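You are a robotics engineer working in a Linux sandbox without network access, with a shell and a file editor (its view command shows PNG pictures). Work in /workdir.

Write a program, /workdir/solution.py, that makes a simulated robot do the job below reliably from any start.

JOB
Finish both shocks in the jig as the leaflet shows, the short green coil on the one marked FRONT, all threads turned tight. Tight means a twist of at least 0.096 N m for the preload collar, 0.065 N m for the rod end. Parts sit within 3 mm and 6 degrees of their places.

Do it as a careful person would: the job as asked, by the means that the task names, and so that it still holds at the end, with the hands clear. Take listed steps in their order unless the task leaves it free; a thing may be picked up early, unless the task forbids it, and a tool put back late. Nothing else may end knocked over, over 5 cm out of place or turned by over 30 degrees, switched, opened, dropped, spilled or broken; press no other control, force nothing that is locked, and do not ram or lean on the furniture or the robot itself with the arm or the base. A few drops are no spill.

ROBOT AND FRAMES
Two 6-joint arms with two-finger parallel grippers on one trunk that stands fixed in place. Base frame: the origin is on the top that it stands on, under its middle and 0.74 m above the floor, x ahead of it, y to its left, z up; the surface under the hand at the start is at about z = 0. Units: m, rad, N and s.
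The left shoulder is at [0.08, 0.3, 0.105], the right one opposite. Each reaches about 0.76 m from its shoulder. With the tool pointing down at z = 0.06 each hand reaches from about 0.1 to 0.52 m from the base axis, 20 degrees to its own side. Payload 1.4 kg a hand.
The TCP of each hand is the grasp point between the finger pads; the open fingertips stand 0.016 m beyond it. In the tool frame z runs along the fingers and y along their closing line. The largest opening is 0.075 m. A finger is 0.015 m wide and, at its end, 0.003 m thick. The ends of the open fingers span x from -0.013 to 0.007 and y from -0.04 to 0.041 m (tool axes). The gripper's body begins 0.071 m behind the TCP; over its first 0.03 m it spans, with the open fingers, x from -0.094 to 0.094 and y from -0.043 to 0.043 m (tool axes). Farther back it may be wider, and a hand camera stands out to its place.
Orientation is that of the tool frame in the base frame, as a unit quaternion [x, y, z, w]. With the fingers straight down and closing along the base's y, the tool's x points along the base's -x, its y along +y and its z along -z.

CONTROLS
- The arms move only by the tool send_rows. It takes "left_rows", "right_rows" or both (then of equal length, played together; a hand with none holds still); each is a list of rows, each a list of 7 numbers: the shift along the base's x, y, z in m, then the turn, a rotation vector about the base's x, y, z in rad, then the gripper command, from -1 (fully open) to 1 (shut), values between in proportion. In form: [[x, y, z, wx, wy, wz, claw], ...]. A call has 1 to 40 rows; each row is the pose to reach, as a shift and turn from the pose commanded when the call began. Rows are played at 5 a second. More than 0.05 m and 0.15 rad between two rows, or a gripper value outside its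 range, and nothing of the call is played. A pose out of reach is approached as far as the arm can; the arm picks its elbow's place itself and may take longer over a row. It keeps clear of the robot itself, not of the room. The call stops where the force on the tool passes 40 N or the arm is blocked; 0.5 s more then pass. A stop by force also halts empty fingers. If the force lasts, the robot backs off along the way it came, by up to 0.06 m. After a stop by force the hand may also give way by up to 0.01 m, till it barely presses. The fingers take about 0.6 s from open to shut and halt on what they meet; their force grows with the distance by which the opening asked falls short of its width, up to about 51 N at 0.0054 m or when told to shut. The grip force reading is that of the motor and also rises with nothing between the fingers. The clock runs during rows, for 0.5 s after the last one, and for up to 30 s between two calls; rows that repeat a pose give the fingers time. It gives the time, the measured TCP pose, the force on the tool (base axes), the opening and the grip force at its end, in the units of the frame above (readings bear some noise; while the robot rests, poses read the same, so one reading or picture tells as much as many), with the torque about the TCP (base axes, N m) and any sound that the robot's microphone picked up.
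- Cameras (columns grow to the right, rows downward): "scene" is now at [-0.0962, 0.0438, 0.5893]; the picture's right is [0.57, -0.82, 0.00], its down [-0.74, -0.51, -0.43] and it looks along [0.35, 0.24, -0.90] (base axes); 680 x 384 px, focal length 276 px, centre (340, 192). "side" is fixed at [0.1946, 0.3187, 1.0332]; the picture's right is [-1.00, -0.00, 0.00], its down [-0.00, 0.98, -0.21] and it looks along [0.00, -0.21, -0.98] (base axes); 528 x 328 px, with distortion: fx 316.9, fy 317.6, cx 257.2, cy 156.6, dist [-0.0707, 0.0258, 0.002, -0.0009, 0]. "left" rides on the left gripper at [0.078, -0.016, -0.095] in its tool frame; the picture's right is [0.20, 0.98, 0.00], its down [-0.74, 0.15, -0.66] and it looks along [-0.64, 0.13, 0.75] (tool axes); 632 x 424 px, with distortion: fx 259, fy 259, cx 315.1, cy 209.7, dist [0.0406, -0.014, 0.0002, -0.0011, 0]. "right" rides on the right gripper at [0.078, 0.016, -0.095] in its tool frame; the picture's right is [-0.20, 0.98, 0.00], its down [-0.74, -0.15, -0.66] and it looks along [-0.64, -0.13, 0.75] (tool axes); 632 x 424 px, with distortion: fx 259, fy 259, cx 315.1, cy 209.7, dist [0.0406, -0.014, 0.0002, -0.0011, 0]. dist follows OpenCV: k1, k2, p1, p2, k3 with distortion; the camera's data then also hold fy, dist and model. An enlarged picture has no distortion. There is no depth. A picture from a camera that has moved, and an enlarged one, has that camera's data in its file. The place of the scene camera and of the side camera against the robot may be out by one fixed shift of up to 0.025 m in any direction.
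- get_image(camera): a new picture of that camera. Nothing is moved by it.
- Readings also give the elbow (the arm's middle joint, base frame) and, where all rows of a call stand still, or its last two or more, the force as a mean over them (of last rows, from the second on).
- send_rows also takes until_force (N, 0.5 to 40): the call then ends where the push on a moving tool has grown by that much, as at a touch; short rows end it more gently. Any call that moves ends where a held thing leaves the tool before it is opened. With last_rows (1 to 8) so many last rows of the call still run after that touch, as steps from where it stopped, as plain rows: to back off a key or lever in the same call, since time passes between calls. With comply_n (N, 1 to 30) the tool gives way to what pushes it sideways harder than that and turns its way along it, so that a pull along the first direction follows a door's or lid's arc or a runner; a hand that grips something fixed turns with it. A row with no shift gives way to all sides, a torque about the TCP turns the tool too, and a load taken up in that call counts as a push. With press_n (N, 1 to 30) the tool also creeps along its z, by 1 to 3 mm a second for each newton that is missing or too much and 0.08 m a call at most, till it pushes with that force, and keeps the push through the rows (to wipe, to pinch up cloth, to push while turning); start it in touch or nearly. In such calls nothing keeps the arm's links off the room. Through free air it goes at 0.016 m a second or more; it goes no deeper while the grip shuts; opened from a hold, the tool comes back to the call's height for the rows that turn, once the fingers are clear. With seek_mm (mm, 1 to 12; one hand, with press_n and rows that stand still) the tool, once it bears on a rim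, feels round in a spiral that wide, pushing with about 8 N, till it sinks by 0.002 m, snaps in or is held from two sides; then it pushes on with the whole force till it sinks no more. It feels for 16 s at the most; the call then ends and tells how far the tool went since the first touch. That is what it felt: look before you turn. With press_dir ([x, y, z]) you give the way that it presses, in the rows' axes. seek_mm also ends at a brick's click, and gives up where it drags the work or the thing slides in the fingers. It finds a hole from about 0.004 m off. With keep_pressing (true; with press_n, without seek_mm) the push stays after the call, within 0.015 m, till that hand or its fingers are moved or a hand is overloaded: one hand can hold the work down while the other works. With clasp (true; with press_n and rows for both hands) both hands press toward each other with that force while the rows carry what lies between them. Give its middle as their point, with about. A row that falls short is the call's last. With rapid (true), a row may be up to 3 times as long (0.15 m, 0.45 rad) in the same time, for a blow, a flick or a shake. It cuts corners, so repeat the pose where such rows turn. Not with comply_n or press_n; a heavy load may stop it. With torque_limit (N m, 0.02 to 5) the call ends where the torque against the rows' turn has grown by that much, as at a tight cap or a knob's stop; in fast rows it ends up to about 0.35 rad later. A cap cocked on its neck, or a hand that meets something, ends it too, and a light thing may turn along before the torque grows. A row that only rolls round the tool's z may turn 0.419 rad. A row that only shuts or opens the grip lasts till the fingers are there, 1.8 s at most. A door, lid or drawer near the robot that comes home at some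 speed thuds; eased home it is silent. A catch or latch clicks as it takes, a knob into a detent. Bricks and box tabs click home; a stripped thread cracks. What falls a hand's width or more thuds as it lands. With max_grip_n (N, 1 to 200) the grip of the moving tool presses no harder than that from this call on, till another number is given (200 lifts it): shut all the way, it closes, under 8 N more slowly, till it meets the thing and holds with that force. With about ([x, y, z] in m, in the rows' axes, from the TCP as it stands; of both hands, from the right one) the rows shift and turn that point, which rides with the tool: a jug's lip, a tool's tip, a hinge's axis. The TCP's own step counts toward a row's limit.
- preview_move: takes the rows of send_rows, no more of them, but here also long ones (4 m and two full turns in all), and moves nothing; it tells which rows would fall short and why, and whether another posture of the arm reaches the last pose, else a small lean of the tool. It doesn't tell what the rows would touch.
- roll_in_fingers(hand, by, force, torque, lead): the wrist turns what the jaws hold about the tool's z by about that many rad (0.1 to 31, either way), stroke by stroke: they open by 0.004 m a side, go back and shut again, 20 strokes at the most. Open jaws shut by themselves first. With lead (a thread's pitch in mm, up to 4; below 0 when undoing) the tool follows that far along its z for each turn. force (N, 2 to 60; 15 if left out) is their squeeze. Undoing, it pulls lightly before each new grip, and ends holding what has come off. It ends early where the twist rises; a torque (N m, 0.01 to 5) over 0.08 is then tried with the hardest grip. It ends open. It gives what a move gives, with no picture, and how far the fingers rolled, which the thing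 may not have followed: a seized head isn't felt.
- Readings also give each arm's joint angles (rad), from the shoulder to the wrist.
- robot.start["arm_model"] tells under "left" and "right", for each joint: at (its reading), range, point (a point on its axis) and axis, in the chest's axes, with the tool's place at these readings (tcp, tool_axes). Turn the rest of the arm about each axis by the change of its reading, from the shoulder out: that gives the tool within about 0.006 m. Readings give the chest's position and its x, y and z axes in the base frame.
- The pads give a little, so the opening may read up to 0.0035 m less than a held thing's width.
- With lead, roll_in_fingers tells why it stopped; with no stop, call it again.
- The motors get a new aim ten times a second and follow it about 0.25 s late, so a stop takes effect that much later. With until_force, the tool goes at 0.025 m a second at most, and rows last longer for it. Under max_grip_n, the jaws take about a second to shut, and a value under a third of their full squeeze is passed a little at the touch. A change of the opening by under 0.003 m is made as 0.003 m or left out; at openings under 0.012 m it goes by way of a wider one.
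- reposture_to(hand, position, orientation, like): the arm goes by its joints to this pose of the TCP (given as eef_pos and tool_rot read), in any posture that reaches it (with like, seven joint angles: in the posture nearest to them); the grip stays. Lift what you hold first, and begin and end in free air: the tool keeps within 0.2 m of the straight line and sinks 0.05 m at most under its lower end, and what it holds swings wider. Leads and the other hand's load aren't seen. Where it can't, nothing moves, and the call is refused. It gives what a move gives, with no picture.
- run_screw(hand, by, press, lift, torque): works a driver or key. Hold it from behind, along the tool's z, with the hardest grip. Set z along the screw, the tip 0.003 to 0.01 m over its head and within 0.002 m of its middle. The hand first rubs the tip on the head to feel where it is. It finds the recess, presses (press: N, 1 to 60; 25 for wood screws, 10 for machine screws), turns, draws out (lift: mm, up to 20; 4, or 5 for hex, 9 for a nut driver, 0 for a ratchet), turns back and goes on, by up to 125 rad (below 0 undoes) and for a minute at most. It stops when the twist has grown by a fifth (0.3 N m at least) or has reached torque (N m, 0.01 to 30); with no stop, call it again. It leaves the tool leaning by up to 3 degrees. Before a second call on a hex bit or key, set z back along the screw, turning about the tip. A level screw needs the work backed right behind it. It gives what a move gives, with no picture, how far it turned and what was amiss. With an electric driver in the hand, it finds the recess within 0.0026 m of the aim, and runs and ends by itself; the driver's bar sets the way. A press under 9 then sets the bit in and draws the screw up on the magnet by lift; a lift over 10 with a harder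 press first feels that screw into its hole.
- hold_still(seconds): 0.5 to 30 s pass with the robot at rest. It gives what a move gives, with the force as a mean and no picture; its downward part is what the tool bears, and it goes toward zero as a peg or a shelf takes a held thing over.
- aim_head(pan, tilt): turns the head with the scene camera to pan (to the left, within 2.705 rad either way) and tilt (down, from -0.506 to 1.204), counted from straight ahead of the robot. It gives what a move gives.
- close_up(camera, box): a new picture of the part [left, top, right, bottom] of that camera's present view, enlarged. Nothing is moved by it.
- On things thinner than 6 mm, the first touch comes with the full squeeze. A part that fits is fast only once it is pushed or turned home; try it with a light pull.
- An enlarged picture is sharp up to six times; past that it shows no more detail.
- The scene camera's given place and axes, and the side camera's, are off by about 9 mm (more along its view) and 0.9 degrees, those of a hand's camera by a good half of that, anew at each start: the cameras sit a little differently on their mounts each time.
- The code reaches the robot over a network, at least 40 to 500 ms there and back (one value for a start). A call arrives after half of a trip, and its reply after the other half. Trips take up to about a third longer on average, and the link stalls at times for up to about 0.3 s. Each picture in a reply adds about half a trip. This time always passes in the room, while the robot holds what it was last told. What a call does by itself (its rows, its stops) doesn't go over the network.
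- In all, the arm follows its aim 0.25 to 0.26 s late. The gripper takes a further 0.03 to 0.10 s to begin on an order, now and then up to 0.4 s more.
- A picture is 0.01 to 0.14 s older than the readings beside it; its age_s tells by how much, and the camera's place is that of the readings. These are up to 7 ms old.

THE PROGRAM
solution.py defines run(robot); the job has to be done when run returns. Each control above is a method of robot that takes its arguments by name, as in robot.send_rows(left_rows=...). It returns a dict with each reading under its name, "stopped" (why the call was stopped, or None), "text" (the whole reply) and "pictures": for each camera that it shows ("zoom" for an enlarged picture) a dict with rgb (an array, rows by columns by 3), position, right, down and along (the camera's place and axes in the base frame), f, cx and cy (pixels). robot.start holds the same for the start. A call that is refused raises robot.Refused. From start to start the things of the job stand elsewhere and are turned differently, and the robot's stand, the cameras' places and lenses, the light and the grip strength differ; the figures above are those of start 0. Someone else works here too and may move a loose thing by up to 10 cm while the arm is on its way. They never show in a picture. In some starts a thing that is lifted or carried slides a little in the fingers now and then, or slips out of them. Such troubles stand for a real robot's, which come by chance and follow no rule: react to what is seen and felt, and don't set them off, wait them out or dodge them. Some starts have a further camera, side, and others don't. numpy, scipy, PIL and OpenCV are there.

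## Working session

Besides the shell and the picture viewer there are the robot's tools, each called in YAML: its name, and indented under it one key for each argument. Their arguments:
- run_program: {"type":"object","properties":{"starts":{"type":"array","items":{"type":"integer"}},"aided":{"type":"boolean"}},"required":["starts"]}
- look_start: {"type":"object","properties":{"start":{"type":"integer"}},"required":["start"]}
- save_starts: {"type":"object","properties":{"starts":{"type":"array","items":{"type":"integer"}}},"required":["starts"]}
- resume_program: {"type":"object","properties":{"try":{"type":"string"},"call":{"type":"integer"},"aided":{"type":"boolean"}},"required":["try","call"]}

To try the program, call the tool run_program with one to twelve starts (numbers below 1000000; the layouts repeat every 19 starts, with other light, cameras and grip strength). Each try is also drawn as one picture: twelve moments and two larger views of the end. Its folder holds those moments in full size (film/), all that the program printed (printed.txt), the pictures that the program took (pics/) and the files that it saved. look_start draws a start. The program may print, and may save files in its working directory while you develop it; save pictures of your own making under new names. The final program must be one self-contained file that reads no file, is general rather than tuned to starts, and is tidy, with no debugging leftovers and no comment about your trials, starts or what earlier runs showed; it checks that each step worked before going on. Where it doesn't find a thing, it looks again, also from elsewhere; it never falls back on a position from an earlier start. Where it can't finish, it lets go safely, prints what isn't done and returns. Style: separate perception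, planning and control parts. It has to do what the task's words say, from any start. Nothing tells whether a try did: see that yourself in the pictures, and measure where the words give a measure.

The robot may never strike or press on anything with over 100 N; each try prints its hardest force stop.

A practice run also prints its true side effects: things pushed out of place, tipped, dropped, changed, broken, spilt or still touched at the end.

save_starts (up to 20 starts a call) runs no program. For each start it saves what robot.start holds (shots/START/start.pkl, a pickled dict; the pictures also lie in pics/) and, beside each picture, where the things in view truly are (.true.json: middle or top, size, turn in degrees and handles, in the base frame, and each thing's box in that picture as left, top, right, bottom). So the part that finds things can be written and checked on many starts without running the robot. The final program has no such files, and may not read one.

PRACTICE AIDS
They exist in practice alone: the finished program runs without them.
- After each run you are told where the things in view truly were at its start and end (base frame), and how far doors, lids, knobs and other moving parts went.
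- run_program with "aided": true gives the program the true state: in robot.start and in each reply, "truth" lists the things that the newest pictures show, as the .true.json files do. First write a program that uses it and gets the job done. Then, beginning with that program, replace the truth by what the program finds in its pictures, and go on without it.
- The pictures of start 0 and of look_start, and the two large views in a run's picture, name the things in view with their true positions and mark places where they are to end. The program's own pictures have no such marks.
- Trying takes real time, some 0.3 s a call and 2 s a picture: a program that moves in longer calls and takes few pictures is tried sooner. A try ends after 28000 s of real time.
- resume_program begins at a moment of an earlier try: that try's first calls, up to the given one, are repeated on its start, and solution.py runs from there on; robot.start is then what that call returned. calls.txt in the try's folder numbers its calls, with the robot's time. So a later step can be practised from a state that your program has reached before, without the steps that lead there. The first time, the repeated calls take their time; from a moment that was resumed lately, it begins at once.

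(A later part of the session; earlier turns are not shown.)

View /workdir/v/a.png

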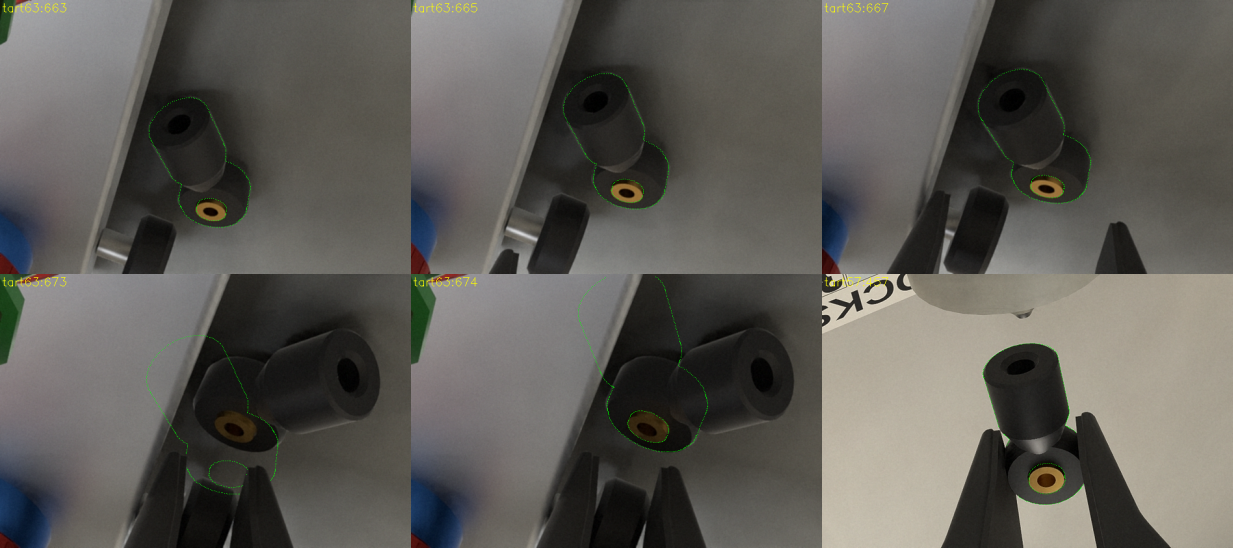

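```bash
cd /workdir && ls && wc -l src/*.py
```

```text
bench.py
col.py
dev0.py
devtail.py
dv.py
e1.py
e2.py
e3.py
e4.py
e5.py
e6.py
ed.py
fits.pkl
kin.py
ko.pkl
ld.py
lg.sh
ls.py
mk.sh
mont.py
o1
o2
pics
runs
sh.py
shots
solution.py
src
start0
sv.py
t1.py
t10.py
t11.py
t12.py
t13.py
t14.py
t15.py
t16.py
t17.py
t18.py
t19.py
t2.py
t20.py
t21.py
t22.py
t23.py
t24.py
t25.py
t26.py
t27.py
t28.py
t29.py
t3.py
t30.py
t31.py
t32.py
t33.py
t34.py
t35.py
t36.py
t37.py
t38.py
t39.py
t4.py
t40.py
t5.py
t6.py
t7.py
t8.py
t9.py
tab.py
two.sh
v
x1.py
x10.py
x11.py
x12.py
x2.py
x3.py
x4.py
x5.py
x6.py
x7.py
x8.py
x9.py
xbase.py
xjob.py
xtruth.py
   187 src/a_geometry.py
   177 src/b_shapes.py
   257 src/c_vision.py
   110 src/d_calib.py
   238 src/e_survey.py
   192 src/f_plan.py
   415 src/g_task.py
   190 src/h_arm.py
   577 src/i_job.py
  2343 total
```

```bash
cd /workdir && sed -n 1,420p src/i_job.py
```

```text
# =============================================================================
# Control: moving about and looking
# =============================================================================

SWEEP = [  # outward azimuth, the three pitch joints and the opening of the fingers
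    (0.35, -0.3, 1.5, 1.68, MAX_GAP), (-0.25, -0.3, 1.5, 1.68, 0.074), (-0.85, -0.3, 1.5, 1.68, MAX_GAP),
    (-1.4, -0.3, 1.5, 1.68, MAX_GAP), (-1.0, -0.2, 1.1, 1.68, MAX_GAP), (-0.55, -0.2, 1.1, 1.68, MAX_GAP),
    (-0.1, -0.2, 1.1, 1.68, 0.06), (0.35, -0.2, 1.1, 1.68, 0.045)]
SEATED = {COLLAR: 1.5 * MM, GREEN_COIL: 5 * MM, ORANGE_COIL: 5 * MM, CUP: 4 * MM, ROD_END: 1.8 * MM}
FINGERS_IN_VIEW = MM * np.array([(x, y, z) for x, z in ((7, 25), (0, -35)) for y in (-50, 50)])


class Workplace:
    """Both arms in the scene: moves them round what is known, and keeps that up to date."""

    def __init__(self, robot):
        self.robot = robot
        self.arms = [Arm(robot, side) for side in ("left", "right")]
        self.calibration = Calibration([arm.model for arm in self.arms])
        self.scene = Scene(self.calibration)
        self.planner = Planner(self.scene, self.arms)
        self.snapshots = []

    def drive(self, arm, joints):
        if np.abs(joints - arm.joints).max() > 0.03:
            space = self.planner.space(arm, max(arm.gap, arm.opening), arm.held, other_parked=False)
            arm.travel(space.route(arm.joints, joints))

    def park(self, arm):
        self.drive(arm, self.planner.parked(arm))

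    def go(self, arm, pose):
        try:
            joints = arm.solve(pose)
            self.park(self.planner.other(arm))
            self.drive(arm, joints)
        except Setback:
            self.planner.mishaps.append(pose)
            raise

    def visit(self, target, arms, earlier, ignore=None):
        """Bring the camera of one of the arms to a view of the target; gives that arm, or None."""
        views = {arm: self.planner.vantage(arm, target, earlier, ignore) for arm in arms}
        arm = max(arms, key=lambda each: views[each][0])
        score, joints = views[arm]
        with contextlib.suppress(Setback):
            if score > -np.inf:
                self.park(self.planner.other(arm))
                arm.opening = MAX_GAP
                self.drive(arm, joints)
                return arm
        return None

    def snapshot(self, arm):
        """A wide view, and the bodies of the robot that it may show."""
        other, view = self.planner.other(arm), arm.look()
        robot = limbs(other.kinematics, other.joints) + limbs(arm.kinematics, arm.joints)[:3]
        self.snapshots.append((arm, arm.motors, view, robot))
        return view, robot

    def known_in(self, view, robot, border):
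        """The pixels of a snapshot that show the robot or a thing whose shape is known."""
        return covered(view, [each.points() for each in self.scene.bodies() + robot], border)

    def survey(self):
        """Look over the table: find the jig, learn the arms' errors, and map the parts and what is in the way."""
        scene = self.scene
        for arm in self.arms:
            arm.travel([self.planner.parked(arm)])
        if not any(self.sweep(offset) for offset in (0, -0.3, -0.15)):
            raise Setback("the jig was not found")
        for arm in self.arms:
            for visits in range(9):
                earlier = [motors for model, motors, *_ in self.calibration.sightings if model is arm.model]
                if (visits < 4 or len(earlier) < 8) and self.visit(transform(scene.jig, 0.05 * Z), [arm], earlier):
                    self.add_sighting(*self.sight_jig(arm, scene.jig))
        views = [view.moved(arm.model.camera(motors) @ inverse(view.pose)) for arm, motors, view, _ in self.snapshots]
        scene.furniture = [Obstacle(pose @ make_pose(-0.02 * Z), (*half, 0.02), doubt=3 * MM)
                           for pose, half in find_sheets(views, scene.jig)]
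        self.search(scene.jig[:3, 3], 0.3, 22)
        masks = [self.known_in(view, robot, 3) for *_, view, robot in self.snapshots]
        scene.clutter = [Clutter(*layer) for layer in find_clutter([view for *_, view, _ in self.snapshots], masks)]
        scene.floor, scene.limits[0] = -1, 0.62

    def sweep(self, offset):
        """Swing each arm over the table, well above it, and take pictures; tells whether the jig was found."""
        sightings = []
        for arm in self.arms:
            finger_views, outward = [], np.sign(arm.kinematics.base[1])
            for azimuth, *pitches, opening in SWEEP:
                arm.opening = opening
                self.drive(arm, np.r_[outward * (azimuth + offset), pitches, 0, 0])
                fit = find_jig(self.snapshot(arm)[0])
                if fit.support > 0.5:
                    sightings.append(self.sight_jig(arm, fit.pose))
                if opening < MAX_GAP:
                    finger_views.append((arm.look(transform(arm.pose, FINGERS_IN_VIEW)), arm.gap))
            self.calibration.add_fingers(arm.model, fit_fingers(finger_views, arm.model.nominal_mount))
            self.park(arm)
        for sighting in sorted(sightings, key=lambda each: -each[-1].support * each[-1].count):
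            self.add_sighting(*sighting)
        return self.scene.jig is not None

    @staticmethod
    def sight_jig(arm, pose):
        view = arm.look(transform(pose, cube(0.07 * Z, np.array([0.04, 0.09, 0.085]))))
        return arm.model, arm.motors, view.pose, find_jig(view)

    def add_sighting(self, model, motors, camera, fit):
        off = np.zeros(6) if self.scene.jig is None else difference(fit.pose, self.scene.jig)
        if fit.support > 0.6 and fit.count > 80 and norm(off[:3]) < 0.08 and norm(off[3:]) < 0.4:
            self.calibration.add_jig(model, motors, camera, fit)

    def search(self, centre, spread, looks):
        """Look for the missing parts from one place after another, first within about spread of the centre."""
        scene, coverage = self.scene, Coverage(centre, spread, self.scene.screens())
        earlier, hints = [], []
        for attempt in range(2 * looks):
            if not scene.missing() or len(earlier) == looks:
                break
            hints = [hint for hint in hints if hint.kind in scene.missing() and hint.kind is not CUP]
            target = hints.pop().centre if hints and attempt % 2 else coverage.next_target()
            arm = self.visit(target, self.arms, earlier)
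            if arm:
                earlier.append(arm.joints)
                view, robot = self.snapshot(arm)
                coverage.mark(view, self.known_in(view, robot, 10))
                for kind in scene.missing():
                    hints += self.examine(arm, view, kind, scene.screens() + robot)

    def examine(self, arm, view, kind, screens):
        """Look closely at what may be parts of this kind, and note those that are; gives the doubtful ones."""
        scene, doubtful = self.scene, []
        for guess, *_ in guess_parts(view, kind, screens):
            if kind in scene.missing() and scene.is_new(kind, guess) and norm(guess[:3, 3] - view.eye) < SIGHT:
                close_up = arm.look(surroundings(kind, guess, (25 if kind is ROD_END else 18) * MM))
                fits = list(recognise(close_up, kind, screens, placed(JIG, scene.jig)))
                doubtful += [] if fits else [Part(kind, guess)]
                for fit in fits:
                    if scene.is_new(kind, fit.pose):
                        scene.add(kind, fit.pose)
        return doubtful

    def take_bearing(self, arm):
        """Look at the jig to learn where the hand truly is; tells whether it was made out."""
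        jig = self.scene.jig
        view = arm.look(transform(jig, cube(0.075 * Z, np.array([0.025, 0.07, 0.075]))))
        shape = JIG + self.scene.mounted_shape(COLLAR)
        covers = placed(self.scene.mounted_shape(*COILS, CUP, ROD_END), jig)
        covers += placed(arm.held.kind.shape, arm.pose @ arm.held.pose) if arm.held else []
        fit = best_fit(fit_shape([view], shape, jig, belief(3 * MM, 0.015), covers, reaches)
                       for reaches in ((10, 6, 3, 3), (28, 18, 10, 6, 3, 3)))
        if fit.support < 0.4 or fit.count < 40:
            return False
        self.calibration.add_jig(arm.model, arm.motors, view.pose, fit)
        return True

    def inspect(self, arm, kind, starts, doubt, on_table=False):
        """The pose of a part that should have about one of these poses; None if it is not made out."""
        view = arm.look(surroundings(kind, starts[0], (16 if on_table else 12) * MM))
        others = placed(JIG + self.scene.mounted_shape(*{COLLAR, CUP} - {kind}), self.scene.jig)
        fit = fit_part(view, kind, starts, doubt, 0.15, others)
        if on_table:
            fit = either_way_up(view, kind, fit, others)
        if on_table and fit.support < 0.7:
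            found = recognise(view, kind, self.scene.screens(), others)
            fit = best_fit([fit, *(each for each in found if self.scene.is_new(kind, each.pose))])
        if kind in COILS and fit.pose[:3, 2] @ starts[0][:3, 2] < 0:
            fit.pose = end_for_end(kind, fit.pose)
        return fit.pose if fit.support > 0.55 and fit.count > 30 else None

    def check_hold(self, arm):
        """See how the part sits in the fingers now; tells whether it was made out."""
        if arm.gap < 5 * MM:
            raise Setback("the fingers are empty")
        kind, pose = arm.held.kind, arm.pose @ arm.held.pose
        tilted = [moved(pose, turn=angle * arm.pose[:3, 1], about=transform(arm.pose, 10 * MM * Z))
                  for angle in (-0.6, -0.3, 0.3, 0.6)]
        for starts, doubt in ([pose], 2 * MM), ([*nearby(pose), *tilted], 5 * MM):
            seen = self.inspect(arm, kind, starts, doubt)
            if seen is not None:
                arm.held.pose = inverse(arm.pose) @ seen
                return True
        return False

    def measure(self, kind, shock):
        """How far above its seat a mounted part is, as seen from up to five places; None if it isn't seen."""
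        seat, earlier = self.scene.on_axis(shock, shock.seats[kind]), []
        starts = seat @ spun(np.arange(6 if kind is ROD_END else 1) * np.pi / 6)
        heights = []
        for _ in range(5):
            arm = self.visit(transform(self.scene.jig @ shock.frame, 0.06 * Z), self.arms, earlier, shock)
            if arm:
                earlier.append(arm.joints)
                self.take_bearing(arm)
                seen = self.inspect(arm, kind, starts, np.array([0.7, 0.7, 4]) * MM)
                heights += [] if seen is None else [seen[2, 3] - seat[2, 3]]
                if heights and abs(heights[-1]) < SEATED[kind]:
                    break
        return min(heights, key=abs, default=None)


def surroundings(kind, pose, margin):
    """Points that lie about that margin outside a part."""
    return np.vstack(np.vstack(hulls(placed(kind.shape, pose)))[:, None] + margin * np.r_[np.eye(3), -np.eye(3)])


def nearby(pose):
    return [pose] + [moved(pose, side * 6 * MM * way) for way in (X, Y, Z) for side in (-1, 1)]


# =============================================================================
# Control: threading a part on and screwing it down
# =============================================================================


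class Threading:
    """Lowers the held part onto a shock, and feels for the way on."""

    def __init__(self, place, arm, shock, heading):
        self.place, self.arm, self.shock, self.heading = place, arm, shock, heading
        self.part = arm.held
        self.mouth = shock.tip if self.part.kind in (CUP, ROD_END) else shock.body_top + 2 * MM

    def tool(self, height, aside=0 * X):
        goal = moved(self.place.scene.on_axis(self.shock, height), aside, self.heading * Z)
        return goal @ inverse(square_hold(self.part.pose))

    @property
    def level(self):
        return (self.arm.pose @ self.part.pose)[2, 3]

    def wriggle(self, top, bottom, radius, rows, aside=0 * X):
        """Go down in a spiral that widens to the radius and closes again."""
        radii = radius * np.minimum(np.linspace(0.3, 1.3, rows), np.linspace(4, 0, rows)).clip(0, 1)
        self.arm.follow([self.tool(height, aside + size * AROUND[3 * i % len(AROUND)])
                         for i, (height, size) in enumerate(zip(np.linspace(top, bottom, rows), radii))])

    def aim(self):
        self.place.take_bearing(self.arm)
        if not self.place.check_hold(self.arm):
            self.give_up("can't be made out in the fingers")

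    def give_up(self, reason):
        self.arm.pick.direct = False
        raise Setback(f"the {self.part.kind.name} {reason}")

    def touch(self, aside):
        """Lower the part onto the mouth, and tell the level at which it stays."""
        if self.level < self.mouth + 4 * MM:
            self.arm.rise(self.mouth + 7 * MM - self.level)
        self.arm.settle(self.tool(self.mouth + 5 * MM, aside))
        self.arm.line(self.tool(self.mouth - 7 * MM, aside), step=2 * MM)
        return self.level

    def is_on(self, rim):
        """A rod end sinks from its rim by about 3 mm onto the tip; beside the shaft it sinks further, onto the cup."""
        if self.part.kind is not ROD_END:
            return self.level < self.mouth - 4 * MM
        aside = (self.arm.pose @ self.part.pose - self.place.scene.on_axis(self.shock, 0))[:2, 3]
        return 1.5 * MM < rim - self.level < 4.2 * MM and norm(aside) < 4.5 * MM

    def find_the_way_on(self):
        sideways = 2 * MM * rotation(self.heading * Z) @ Y
        for aside in (0 * X, *2.5 * MM * AROUND[[8, 0, 4, 12]]):
            self.arm.settle(self.tool(self.mouth + 7 * MM), 2 * MM, 2)
            self.aim()
            rim = max(self.touch(aside + side * sideways) for side in ((1, -1) if self.part.kind is ROD_END else (0,)))
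            for radius in (3 * MM, 5.5 * MM):
                if not self.is_on(rim):
                    self.wriggle(self.mouth - 7 * MM, self.mouth - 10 * MM, radius, 24, aside)
                if self.is_on(rim):
                    return
            self.arm.rise(self.mouth + 7 * MM - self.level)
        self.give_up("does not go on")

    def slide_on(self):
        """Find the way on and go down it; a rod end that can't be lifted again has caught on the thread."""
        try:
            self.find_the_way_on()
        except HeldUp:
            if self.part.kind is not ROD_END or self.level > self.mouth + 2 * MM:
                raise
        self.wriggle(self.level, release_height(self.part.kind, self.shock), 0.7 * MM, 12)

    def run(self):
        arm, kind, above = self.arm, self.part.kind, self.shock.tip + 14 * MM
        self.place.go(arm, self.tool(above))
        self.aim()
        arm.line(self.tool(above - 4 * MM))
        try:
            self.slide_on()
            self.place.scene.mounted[self.shock].append(kind)
            arm.release()
        finally:
            arm.rise(above - self.level)


class Screwing:
    """Screws a mounted part down stroke by stroke, until it bears well more than the twist that is asked.

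    A collar has to bear it from the start of a stroke, so that a hand that meets something is not mistaken for it.
    """

    TIGHT = 0.2

    def __init__(self, place, kind, shock, plan):
        self.place, self.kind, self.shock, self.plan, self.arm = place, kind, shock, plan, plan.arm
        self.opening = 2 * kind.radius + 10 * MM
        self.force, self.least_gap, self.turns = (45, 24 * MM, 4) if kind is COLLAR else (35, 5 * MM, 6)

    def poses(self, headings):
        return self.place.planner.turning_poses(self.shock, self.plan.height, self.plan.pitch, headings)

    def way_in(self):
        return self.place.planner.way_in(self.shock, self.plan.height, self.plan.pitch, [self.plan.entry])[0]

    @property
    def heading(self):
        middle = self.plan.headings.mean()
        return middle + difference(self.arm.pose, self.poses([middle])[0])[5]

    def turn(self, heading, step=0.135, **options):
        self.arm.follow(self.poses(np.linspace(self.heading, heading, 2 + int(abs(heading - self.heading) / step))[1:]),
                        **options)

    def bears_twist(self):
        """Turn on slowly by a little, and tell whether the part stands against that."""
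        for angle in (5 * DEG, 8 * DEG):
            with contextlib.suppress(Setback):
                self.turn(self.heading - angle, 1.5 * DEG)
            if not self.TIGHT / 2 < self.arm.moment[2] <= self.TIGHT:
                break
        return self.arm.moment[2] > self.TIGHT and self.arm.gap > self.least_gap

    def stroke(self):
        """Grip the part and turn it by one stroke; tells whether it came tight."""
        arm = self.arm
        arm.grip(0, self.force)
        if arm.gap < self.least_gap:
            raise Setback(f"the {self.kind.name} is not on its thread")
        with contextlib.suppress(Setback):
            self.turn(self.plan.headings[-1], torque_limit=0.25)
            if arm.moment[2] < self.TIGHT:
                return False
        return self.bears_twist()

    def run(self):
        arm, plan = self.arm, self.plan
        arm.opening = self.opening
        self.place.go(arm, self.way_in()[0])
        self.place.take_bearing(arm)
        arm.settle(self.way_in()[0], 2 * MM, 2)
        arm.line(*self.way_in()[1:])
        try:
            for stroke in range(int(2 * np.pi * (self.turns + 2) / plan.sweep) + 1):
                self.turn(plan.headings[0])
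                if stroke % 5 == 0:
                    self.place.take_bearing(arm)
                    arm.settle(self.poses(plan.headings[:1])[0], 1.2 * MM, 2)
                if self.stroke() and (self.kind is ROD_END or plan.headings[0] - self.heading < 40 * DEG):
                    return
                arm.grip(self.opening)
            raise Setback(f"the {self.kind.name} does not come tight")
        finally:
            arm.grip(self.opening)
            self.turn(plan.entry)
            arm.line(*self.way_in()[::-1])


# =============================================================================
# Control: the steps of the job
# =============================================================================

GRIP_FORCES = {COLLAR: 30, GREEN_COIL: 20, ORANGE_COIL: 20, CUP: 35, ROD_END: 45}
STEPS = [(list(shock.seats)[step], shock) for step in range(4) for shock in SHOCKS]


class Job(Workplace):
    def __init__(self, robot):
        super().__init__(robot)
        self.done = []
        self.lost_at = None

    def approach(self, pick):
        """Bring the fingers round the part, guided by the camera; gives its pose, or None if it has been moved."""
        arm, kind, tool, seen = pick.arm, pick.part.kind, pick.tool, pick.pose
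        centre = pick.part.centre
        arm.opening = pick.opening
        self.go(arm, moved(tool, pick.lift * pick.way))
        self.scene.parts.remove(pick.part)
        self.lost_at = centre
        for lift in (pick.lift, pick.lift - 8 * MM, 12 * MM):
            arm.settle(moved(tool, lift * pick.way), 2 * MM, 2)
            seen = self.inspect(arm, kind, nearby(seen)[:5 if lift == pick.lift else 1], 5 * MM, on_table=True)
            if seen is None:
                raise Setback(f"the {kind.name} is not where it was")
            shift, turn = Part(kind, seen).centre - centre, swing(pick.pose[:3, 2], seen[:3, 2])
            if norm(shift * (1, 1, 0.5)) > 12 * MM or norm(turn) > 0.2:
                self.scene.add(kind, seen)
                arm.line(moved(tool, pick.lift * pick.way))
                return None
            tool = moved(pick.tool, shift, turn, centre)
        arm.settle(tool)
        return seen

    def take(self, pick):
        """Take a loose part as planned and lift it, unless it turns out to lie otherwise than was thought."""
        arm, kind = pick.arm, pick.part.kind
        try:
            seen = self.approach(pick)
        except OutOfReach:
            self.planner.barred.append(pick.tool)
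            raise
        if seen is not None:
            tool = arm.pose
            arm.held, arm.pick, self.lost_at = Part(kind, inverse(tool) @ seen), pick, None
            arm.grip(0, GRIP_FORCES[kind])
            arm.line(moved(tool, HOVER * pick.way), step=7 * MM)
```

```bash
cd /workdir && sed -n 420,580p src/i_job.py; cat src/h_arm.py
```

```text
            arm.line(moved(tool, HOVER * pick.way), step=7 * MM)
            self.check_hold(arm)

    def set_down(self, arm, shock):
        """Put the held part on a free place of the table, where it can be taken again for the shock."""
        tool, kind = self.planner.relay(arm, shock), arm.held.kind
        self.go(arm, moved(tool, HOVER * Z))
        self.check_hold(arm)
        tool = moved(tool, -lowest_point(kind, tool @ arm.held.pose) * Z)
        arm.settle(moved(tool, 6 * MM * Z), 2 * MM, 2)
        arm.line(moved(tool, -2 * MM * Z), step=3 * MM)
        part = Part(kind, arm.pose @ arm.held.pose)
        self.scene.add(kind, moved(resting_pose(kind, part.pose, 1), part.centre * (1, 1, 0)))
        arm.release()
        arm.rise(lift_over(part, tool))

    def set_upright(self, arm):
        """Stand the held ring on its rim, and tip it towards its lower face; tells whether there was room."""
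        tool = self.planner.righting(arm)
        if tool is None:
            return False
        self.go(arm, moved(tool, HOVER * Z))
        arm.settle(moved(tool, 6 * MM * Z), 2 * MM, 2)
        arm.line(moved(tool, -2 * MM * Z), step=3 * MM)
        axis = (tool @ arm.held.pose)[:3, 2]
        arm.held, arm.opening, self.lost_at = None, arm.gap + 12 * MM, tool[:3, 3]
        arm.line(moved(tool, -25 * MM * (axis[2] < 0.3) * axis * (1, 1, 0)), step=13 * MM)
        arm.rise(HOVER)
        return True

    def fetch(self, kind, shock):
        """Take the part of this kind that suits the shock best, or else a part that is in the way."""
        def best_pick(slack=0.0):
            picks = [self.planner.pick(part, shock, slack) for part in self.scene.loose(kind)]
            return max(filter(None, picks), key=lambda each: each.score, default=None)

        pick = best_pick() or self.planner.blocker(shock, best_pick) or best_pick(3 * MM) or best_pick(7 * MM)
        if pick is None:
            self.lost_at = self.scene.loose(kind)[0].centre
            self.scene.parts = [part for part in self.scene.parts if part.kind is not kind]
            raise Setback(f"there is no way to take the {kind.name}")
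        self.take(pick)

    def tighten(self, kind, shock):
        """Screw the part tight, or take away a loose part that is in the way; tells whether it is tight."""
        def roomy():
            return getattr(self.planner.strokes(kind, shock), "sweep", 0) > 55 * DEG

        pick = None if roomy() else self.planner.blocker(shock, roomy)
        plan = self.planner.strokes(kind, shock)
        if pick:
            self.take(pick)
        elif plan:
            Screwing(self, kind, shock, plan).run()
        else:
            raise Failure(f"there is no room to turn the {kind.name}")
        return pick is None

    def advance(self, kind, shock):
        """Do whatever comes next for this step; tells whether the part should now be in its place."""
        scene, wanted = self.scene, kind not in self.scene.mounted[shock]
        arm = next((each for each in self.arms if each.held), None)
        if arm:
            usable = wanted and arm.held.kind is kind and arm.pick.direct
            score, heading = self.planner.mounting(arm, kind, arm.held.pose, shock) if usable else (-1, None)
            if score > 0:
                Threading(self, arm, shock, heading).run()
            elif not (arm.pick.part.is_overturned and self.set_upright(arm)):
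                self.set_down(arm, shock)
        elif self.lost_at is not None:
            centre, self.lost_at = self.lost_at, None
            self.search(centre, 0.12, 8)
        elif wanted and not scene.loose(kind):
            self.search(scene.jig[:3, 3], 0.4, 30)
            if not scene.loose(kind):
                raise Failure(f"no {kind.name} was found")
        elif wanted:
            self.fetch(kind, shock)
        else:
            return kind not in (COLLAR, ROD_END) or self.tighten(kind, shock)
        return False

    def confirm(self, kind, shock, felt=False):
        """Tells whether the part is in its place; one that is neither seen nor felt on the shock counts as lost."""
        height = self.measure(kind, shock)
        if height is not None:
            return abs(height) < SEATED[kind]
        if not felt:
            self.scene.mounted[shock].remove(kind)
            self.lost_at = self.scene.on_axis(shock, 0)[:3, 3]
        return felt

    def recover(self):
        """After a setback: note where it came, and lift the hands clear."""
        for arm in self.arms:
            self.planner.mishaps.append(arm.pose)
            if arm.held:
                arm.grip(0)
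                if arm.gap < 5 * MM:
                    self.lost_at = arm.pose[:3, 3]
                    arm.release()
            room = self.planner.space(arm, arm.gap, arm.held).clearance(arm.joints[None])[0]
            if room < 15 * MM or arm.pose[2, 3] < 0.1:
                arm.rise(30 * MM)

    def take_stock(self, kind, shock):
        """After a setback: see whether the part is on the shock, where it may also have slipped from the fingers."""
        mounted, axis = self.scene.mounted[shock], self.scene.on_axis(shock, 0)[:3, 3]
        if kind not in mounted and self.lost_at is not None and norm((self.lost_at - axis)[:2]) < 25 * MM:
            mounted.append(kind)
        if kind in mounted:
            self.confirm(kind, shock)

    def complete(self, kind, shock):
        troubled, setbacks = False, []
        for _ in range(40):
            try:
                if troubled:
                    self.recover()
                    self.take_stock(kind, shock)
                    troubled = False
                if self.advance(kind, shock) and self.confirm(kind, shock, felt=kind is ROD_END):
                    return
            except Setback as setback:
                setbacks.append(str(setback))
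                if setbacks.count(str(setback)) > 7:
                    raise
                print(f"{shock.name} {kind.name}: {setback}; trying again")
                troubled = True
        raise Failure(f"the {kind.name} could not be fitted")

    def assemble(self):
        self.survey()
        for step in STEPS:
            self.complete(*step)
            self.done.append(step)

    def withdraw(self):
        """Set down whatever is still held, and take the hands clear."""
        for arm in sorted(self.arms, key=lambda each: each.held is None) * 2:
            try:
                if arm.held:
                    self.set_down(arm, FRONT)
                self.park(arm)
            except Setback:
                with contextlib.suppress(Setback):
                    self.recover()


def run(robot):
    job = Job(robot)
    try:
        job.assemble()
    except Exception as trouble:  # whatever ends the job, the hands still have to let go
        print(f"Stopped: {trouble}.")
    job.withdraw()
    left = [f"{shock.name} {kind.name}" for kind, shock in STEPS if (kind, shock) not in job.done]
    print(f"Not done: {', '.join(left)}." if left else "Both shocks are finished.")

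# =============================================================================
# Control: one arm
# =============================================================================

FRICTION_LAG = np.array([4.0, 4.5, 4.5, 6.0, 6.0, 5.0]) / 1000
DITHER = np.array([1, -0.85, 0.7, -0.6, 0.5, -0.4, 0.3, -0.15, 0])


def camera_pose(picture):
    axes = np.c_[picture["right"], picture["down"], picture["along"]]
    return make_pose(picture["position"], Rotation.from_matrix(axes).as_matrix())


class Camera:
    """Takes enlarged pictures of chosen points."""

    def __init__(self, robot, name):
        self.robot, self.name = robot, name
        self.full = robot.start["pictures"][name]
        self.grey = table_grey(self.full["rgb"])

    def frame(self, pose, points):
        """The box of the full picture that holds the points; the whole picture without points."""
        size = np.array(self.full["rgb"].shape[1::-1])
        if points is None:
            return [0, 0, int(size[0]), int(size[1])]
        local = transform(inverse(pose), points)
        pixels = self.full["f"] * local[:, :2] / np.maximum(local[:, 2:], 0.01) + (self.full["cx"], self.full["cy"])
        low, high = np.clip(pixels.min(0), 0, size), np.clip(pixels.max(0), 0, size)
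        half = size / 2 * max(((high - low) / size).max(), 1 / 6)
        middle = np.clip((low + high) / 2, half, size - half)
        return [int(value) for value in np.r_[middle - half, middle + half]]

    def take(self, pose, points=None):
        return self.robot.close_up(camera=self.name, box=self.frame(pose, points))["pictures"]["zoom"]


def table_grey(rgb):
    """The colour of the table: the median of the picture's greyish pixels that are not dark."""
    pixels = rgb[::3, ::3].reshape(-1, 3).astype(float)
    brightness = pixels.max(1)
    greyish = (np.ptp(pixels, axis=1) <= 0.3 * brightness) & (brightness >= 0.45 * np.percentile(brightness, 90))
    return np.maximum(np.median(pixels[greyish] if greyish.any() else pixels, axis=0), 1)


class Arm:
    """Moves one arm in true joint angles and poses, allowing for its errors and its friction."""

    def __init__(self, robot, side):
        self.robot, self.side = robot, side
        self.kinematics = Kinematics(robot.start["arm_model"][side], np.round(robot.start["chest position"], 3))
        self.camera = Camera(robot, side)
        self.read(robot.start)
        self.model = HandModel(self.kinematics, inverse(self.reading) @ camera_pose(self.camera.full))
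        self.command = self.reading
        self.opening = MAX_GAP
        self.held = self.pick = None

    def read(self, reply):
        axes = Rotation.from_quat(reply[self.side + "_tool_rot"]).as_matrix()
        self.reading = make_pose(reply[self.side + "_eef_pos"], axes)
        self.gap = reply[self.side + "_finger_gap"]
        self.force = np.array(reply.get(self.side + "_mean force", reply[self.side + "_ft_force"]))
        self.moment = np.array(reply[self.side + "_moment"])

    @property
    def motors(self):
        return self.kinematics.joints(self.reading)

    @property
    def joints(self):
        motors = self.motors
        return motors + self.model.offsets(motors)

    @property
    def pose(self):
        return self.kinematics.pose(self.joints)

    def to_motors(self, joints):
        return joints - self.model.offsets(joints - self.model.errors[6:12])

    def margin(self, joints):
        return self.kinematics.margin(joints - self.model.errors[6:12])

    def solve(self, poses, slack=0.0):
        joints = self.kinematics.joints(np.asarray(poses))
        if np.min(self.margin(joints)) < -slack:
            raise OutOfReach
        return joints

    def send(self, motor_rows, **options):
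        """Play motor angles, one row each unless a step is too long for one."""
        motor_rows = np.clip(motor_rows, self.kinematics.lower + 0.002, self.kinematics.upper - 0.002)
        poses = [self.command]
        for goal in self.kinematics.pose(motor_rows):
            poses += straight(poses[-1], goal, 0.048, 0.148)[1:]
        for first in range(1, len(poses), 40):
            batch = poses[first:first + 40]
            rows = [[*difference(pose, self.command).tolist(), float(1 - 2 * self.opening / MAX_GAP)] for pose in batch]
            try:
                reply = self.robot.send_rows(**{self.side + "_rows": rows}, **options)
            except self.robot.Refused as refusal:
                raise Setback(f"the move was refused: {refusal}") from None
            self.read(reply)
            self.command = batch[-1]
            if reply["stopped"] or "out of reach" in reply["text"]:
                short = difference(self.command, self.reading)
                self.command = self.reading
                if reply["stopped"]:
                    raise Setback(reply["stopped"])
                if norm(short[:3]) > 10 * MM or norm(short[3:]) > 0.05:
                    raise OutOfReach

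    def rows_through(self, corners, speed=1.0):
        """Motor rows from the present command through true joint angles, easing in and out."""
        path = np.array([self.kinematics.joints(self.command)] + [self.to_motors(q) for q in corners])
        path = np.vstack([np.linspace(a, b, 12, endpoint=False) for a, b in zip(path, path[1:])] + [path[-1]])
        poses = self.kinematics.pose(path)
        effort = np.max([np.linalg.norm(np.diff(poses[:, :3, 3], axis=0), axis=1) / 0.04,
                         np.linalg.norm(np.diff(poses[:, :3, :3], axis=0), axis=(1, 2)) / np.sqrt(2) / 0.14,
                         np.abs(np.diff(path, axis=0)).max(1) / 0.2], axis=0)
        progress = np.r_[0, np.cumsum(effort)] / speed
        count = int(progress[-1]) + 2
        pace = np.r_[0.5, np.ones(count - 2), 0.4]
        stations = np.cumsum(pace) / pace.sum() * progress[-1]
        return np.array([np.interp(stations, progress, column) for column in path.T]).T

    def travel(self, corners, speed=1.0):
        rows = self.rows_through(corners, speed)
        self.send(np.vstack([rows, rows[-1]]))

    def rows_along(self, poses):
        """Motor rows to each pose after the first, ahead by the lag that friction causes."""
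        motors = np.array([self.to_motors(q) for q in self.solve(poses, slack=0.1)])
        return motors[1:] + FRICTION_LAG * np.tanh(np.diff(motors, axis=0) / 0.001)

    def follow(self, poses, **options):
        self.send(self.rows_along([self.pose, *poses]), **options)

    def line(self, *corners, step=10 * MM):
        self.follow([pose for a, b in zip((self.pose, *corners), corners) for pose in straight(a, b, step, 0.12)[1:]])

    def rise(self, height):
        """Go straight up by this much, or as far as the arm reaches."""
        poses = np.array(straight(self.pose, moved(self.pose, height * Z), 10 * MM, 1)[1:])
        reachable = np.logical_and.accumulate(self.margin(self.kinematics.joints(poses)) > -0.03)
        if reachable.any():
            self.follow(poses[reachable])

    def settle(self, goal, tolerance=0.8 * MM, tries=3):
        """Go to a pose close by, and shake the joints free of their friction until the tool is there."""
        motors = self.to_motors(self.solve(goal, slack=0.1))
        shake = motors + 2.2 * np.outer(DITHER, FRICTION_LAG * (1, 1, -1, 1, -1, 1))
        corrections = []
        for _ in range(tries):
            self.send(np.vstack([self.rows_along(straight(self.pose, goal, 8 * MM, 0.1))[:-1], shake]))
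            error = difference(self.reading, self.command).reshape(2, 3)
            corrections.append(0.7 * np.clip(error, -0.006, 0.006))
            self.command = moved(self.command, *corrections[-1])
            if norm(error[0]) < tolerance:
                return
        if norm(error[0]) > 7 * MM:
            self.command = moved(self.command, *-sum(corrections))
            raise HeldUp

    def grip(self, opening, force=None):
        """Move the fingers; a part that turns between them as they shut may stop them once."""
        self.opening, options = opening, {} if force is None else {"max_grip_n": force}
        for _ in range(2):
            with contextlib.suppress(Setback):
                self.send([self.kinematics.joints(self.command)] * 2, **options)
                break

    def release(self):
        self.held = None
        self.grip(min(self.gap + 12 * MM, MAX_GAP))

    def look(self, points=None):
        """An enlarged picture of the points from this hand's camera."""
        picture = self.camera.take(self.model.camera(self.motors), points)
        self.reading = camera_pose(picture) @ inverse(self.model.nominal_mount)
        return self.locate(View(picture, None, self.camera.grey))

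    def locate(self, view):
        """Give a view that was just taken the camera's pose, and tell it what the hand hides."""
        view.pose = self.model.camera(self.motors)
        view.hidden = placed(finger_shape(self.gap) + PALM, self.pose)
        return view
```

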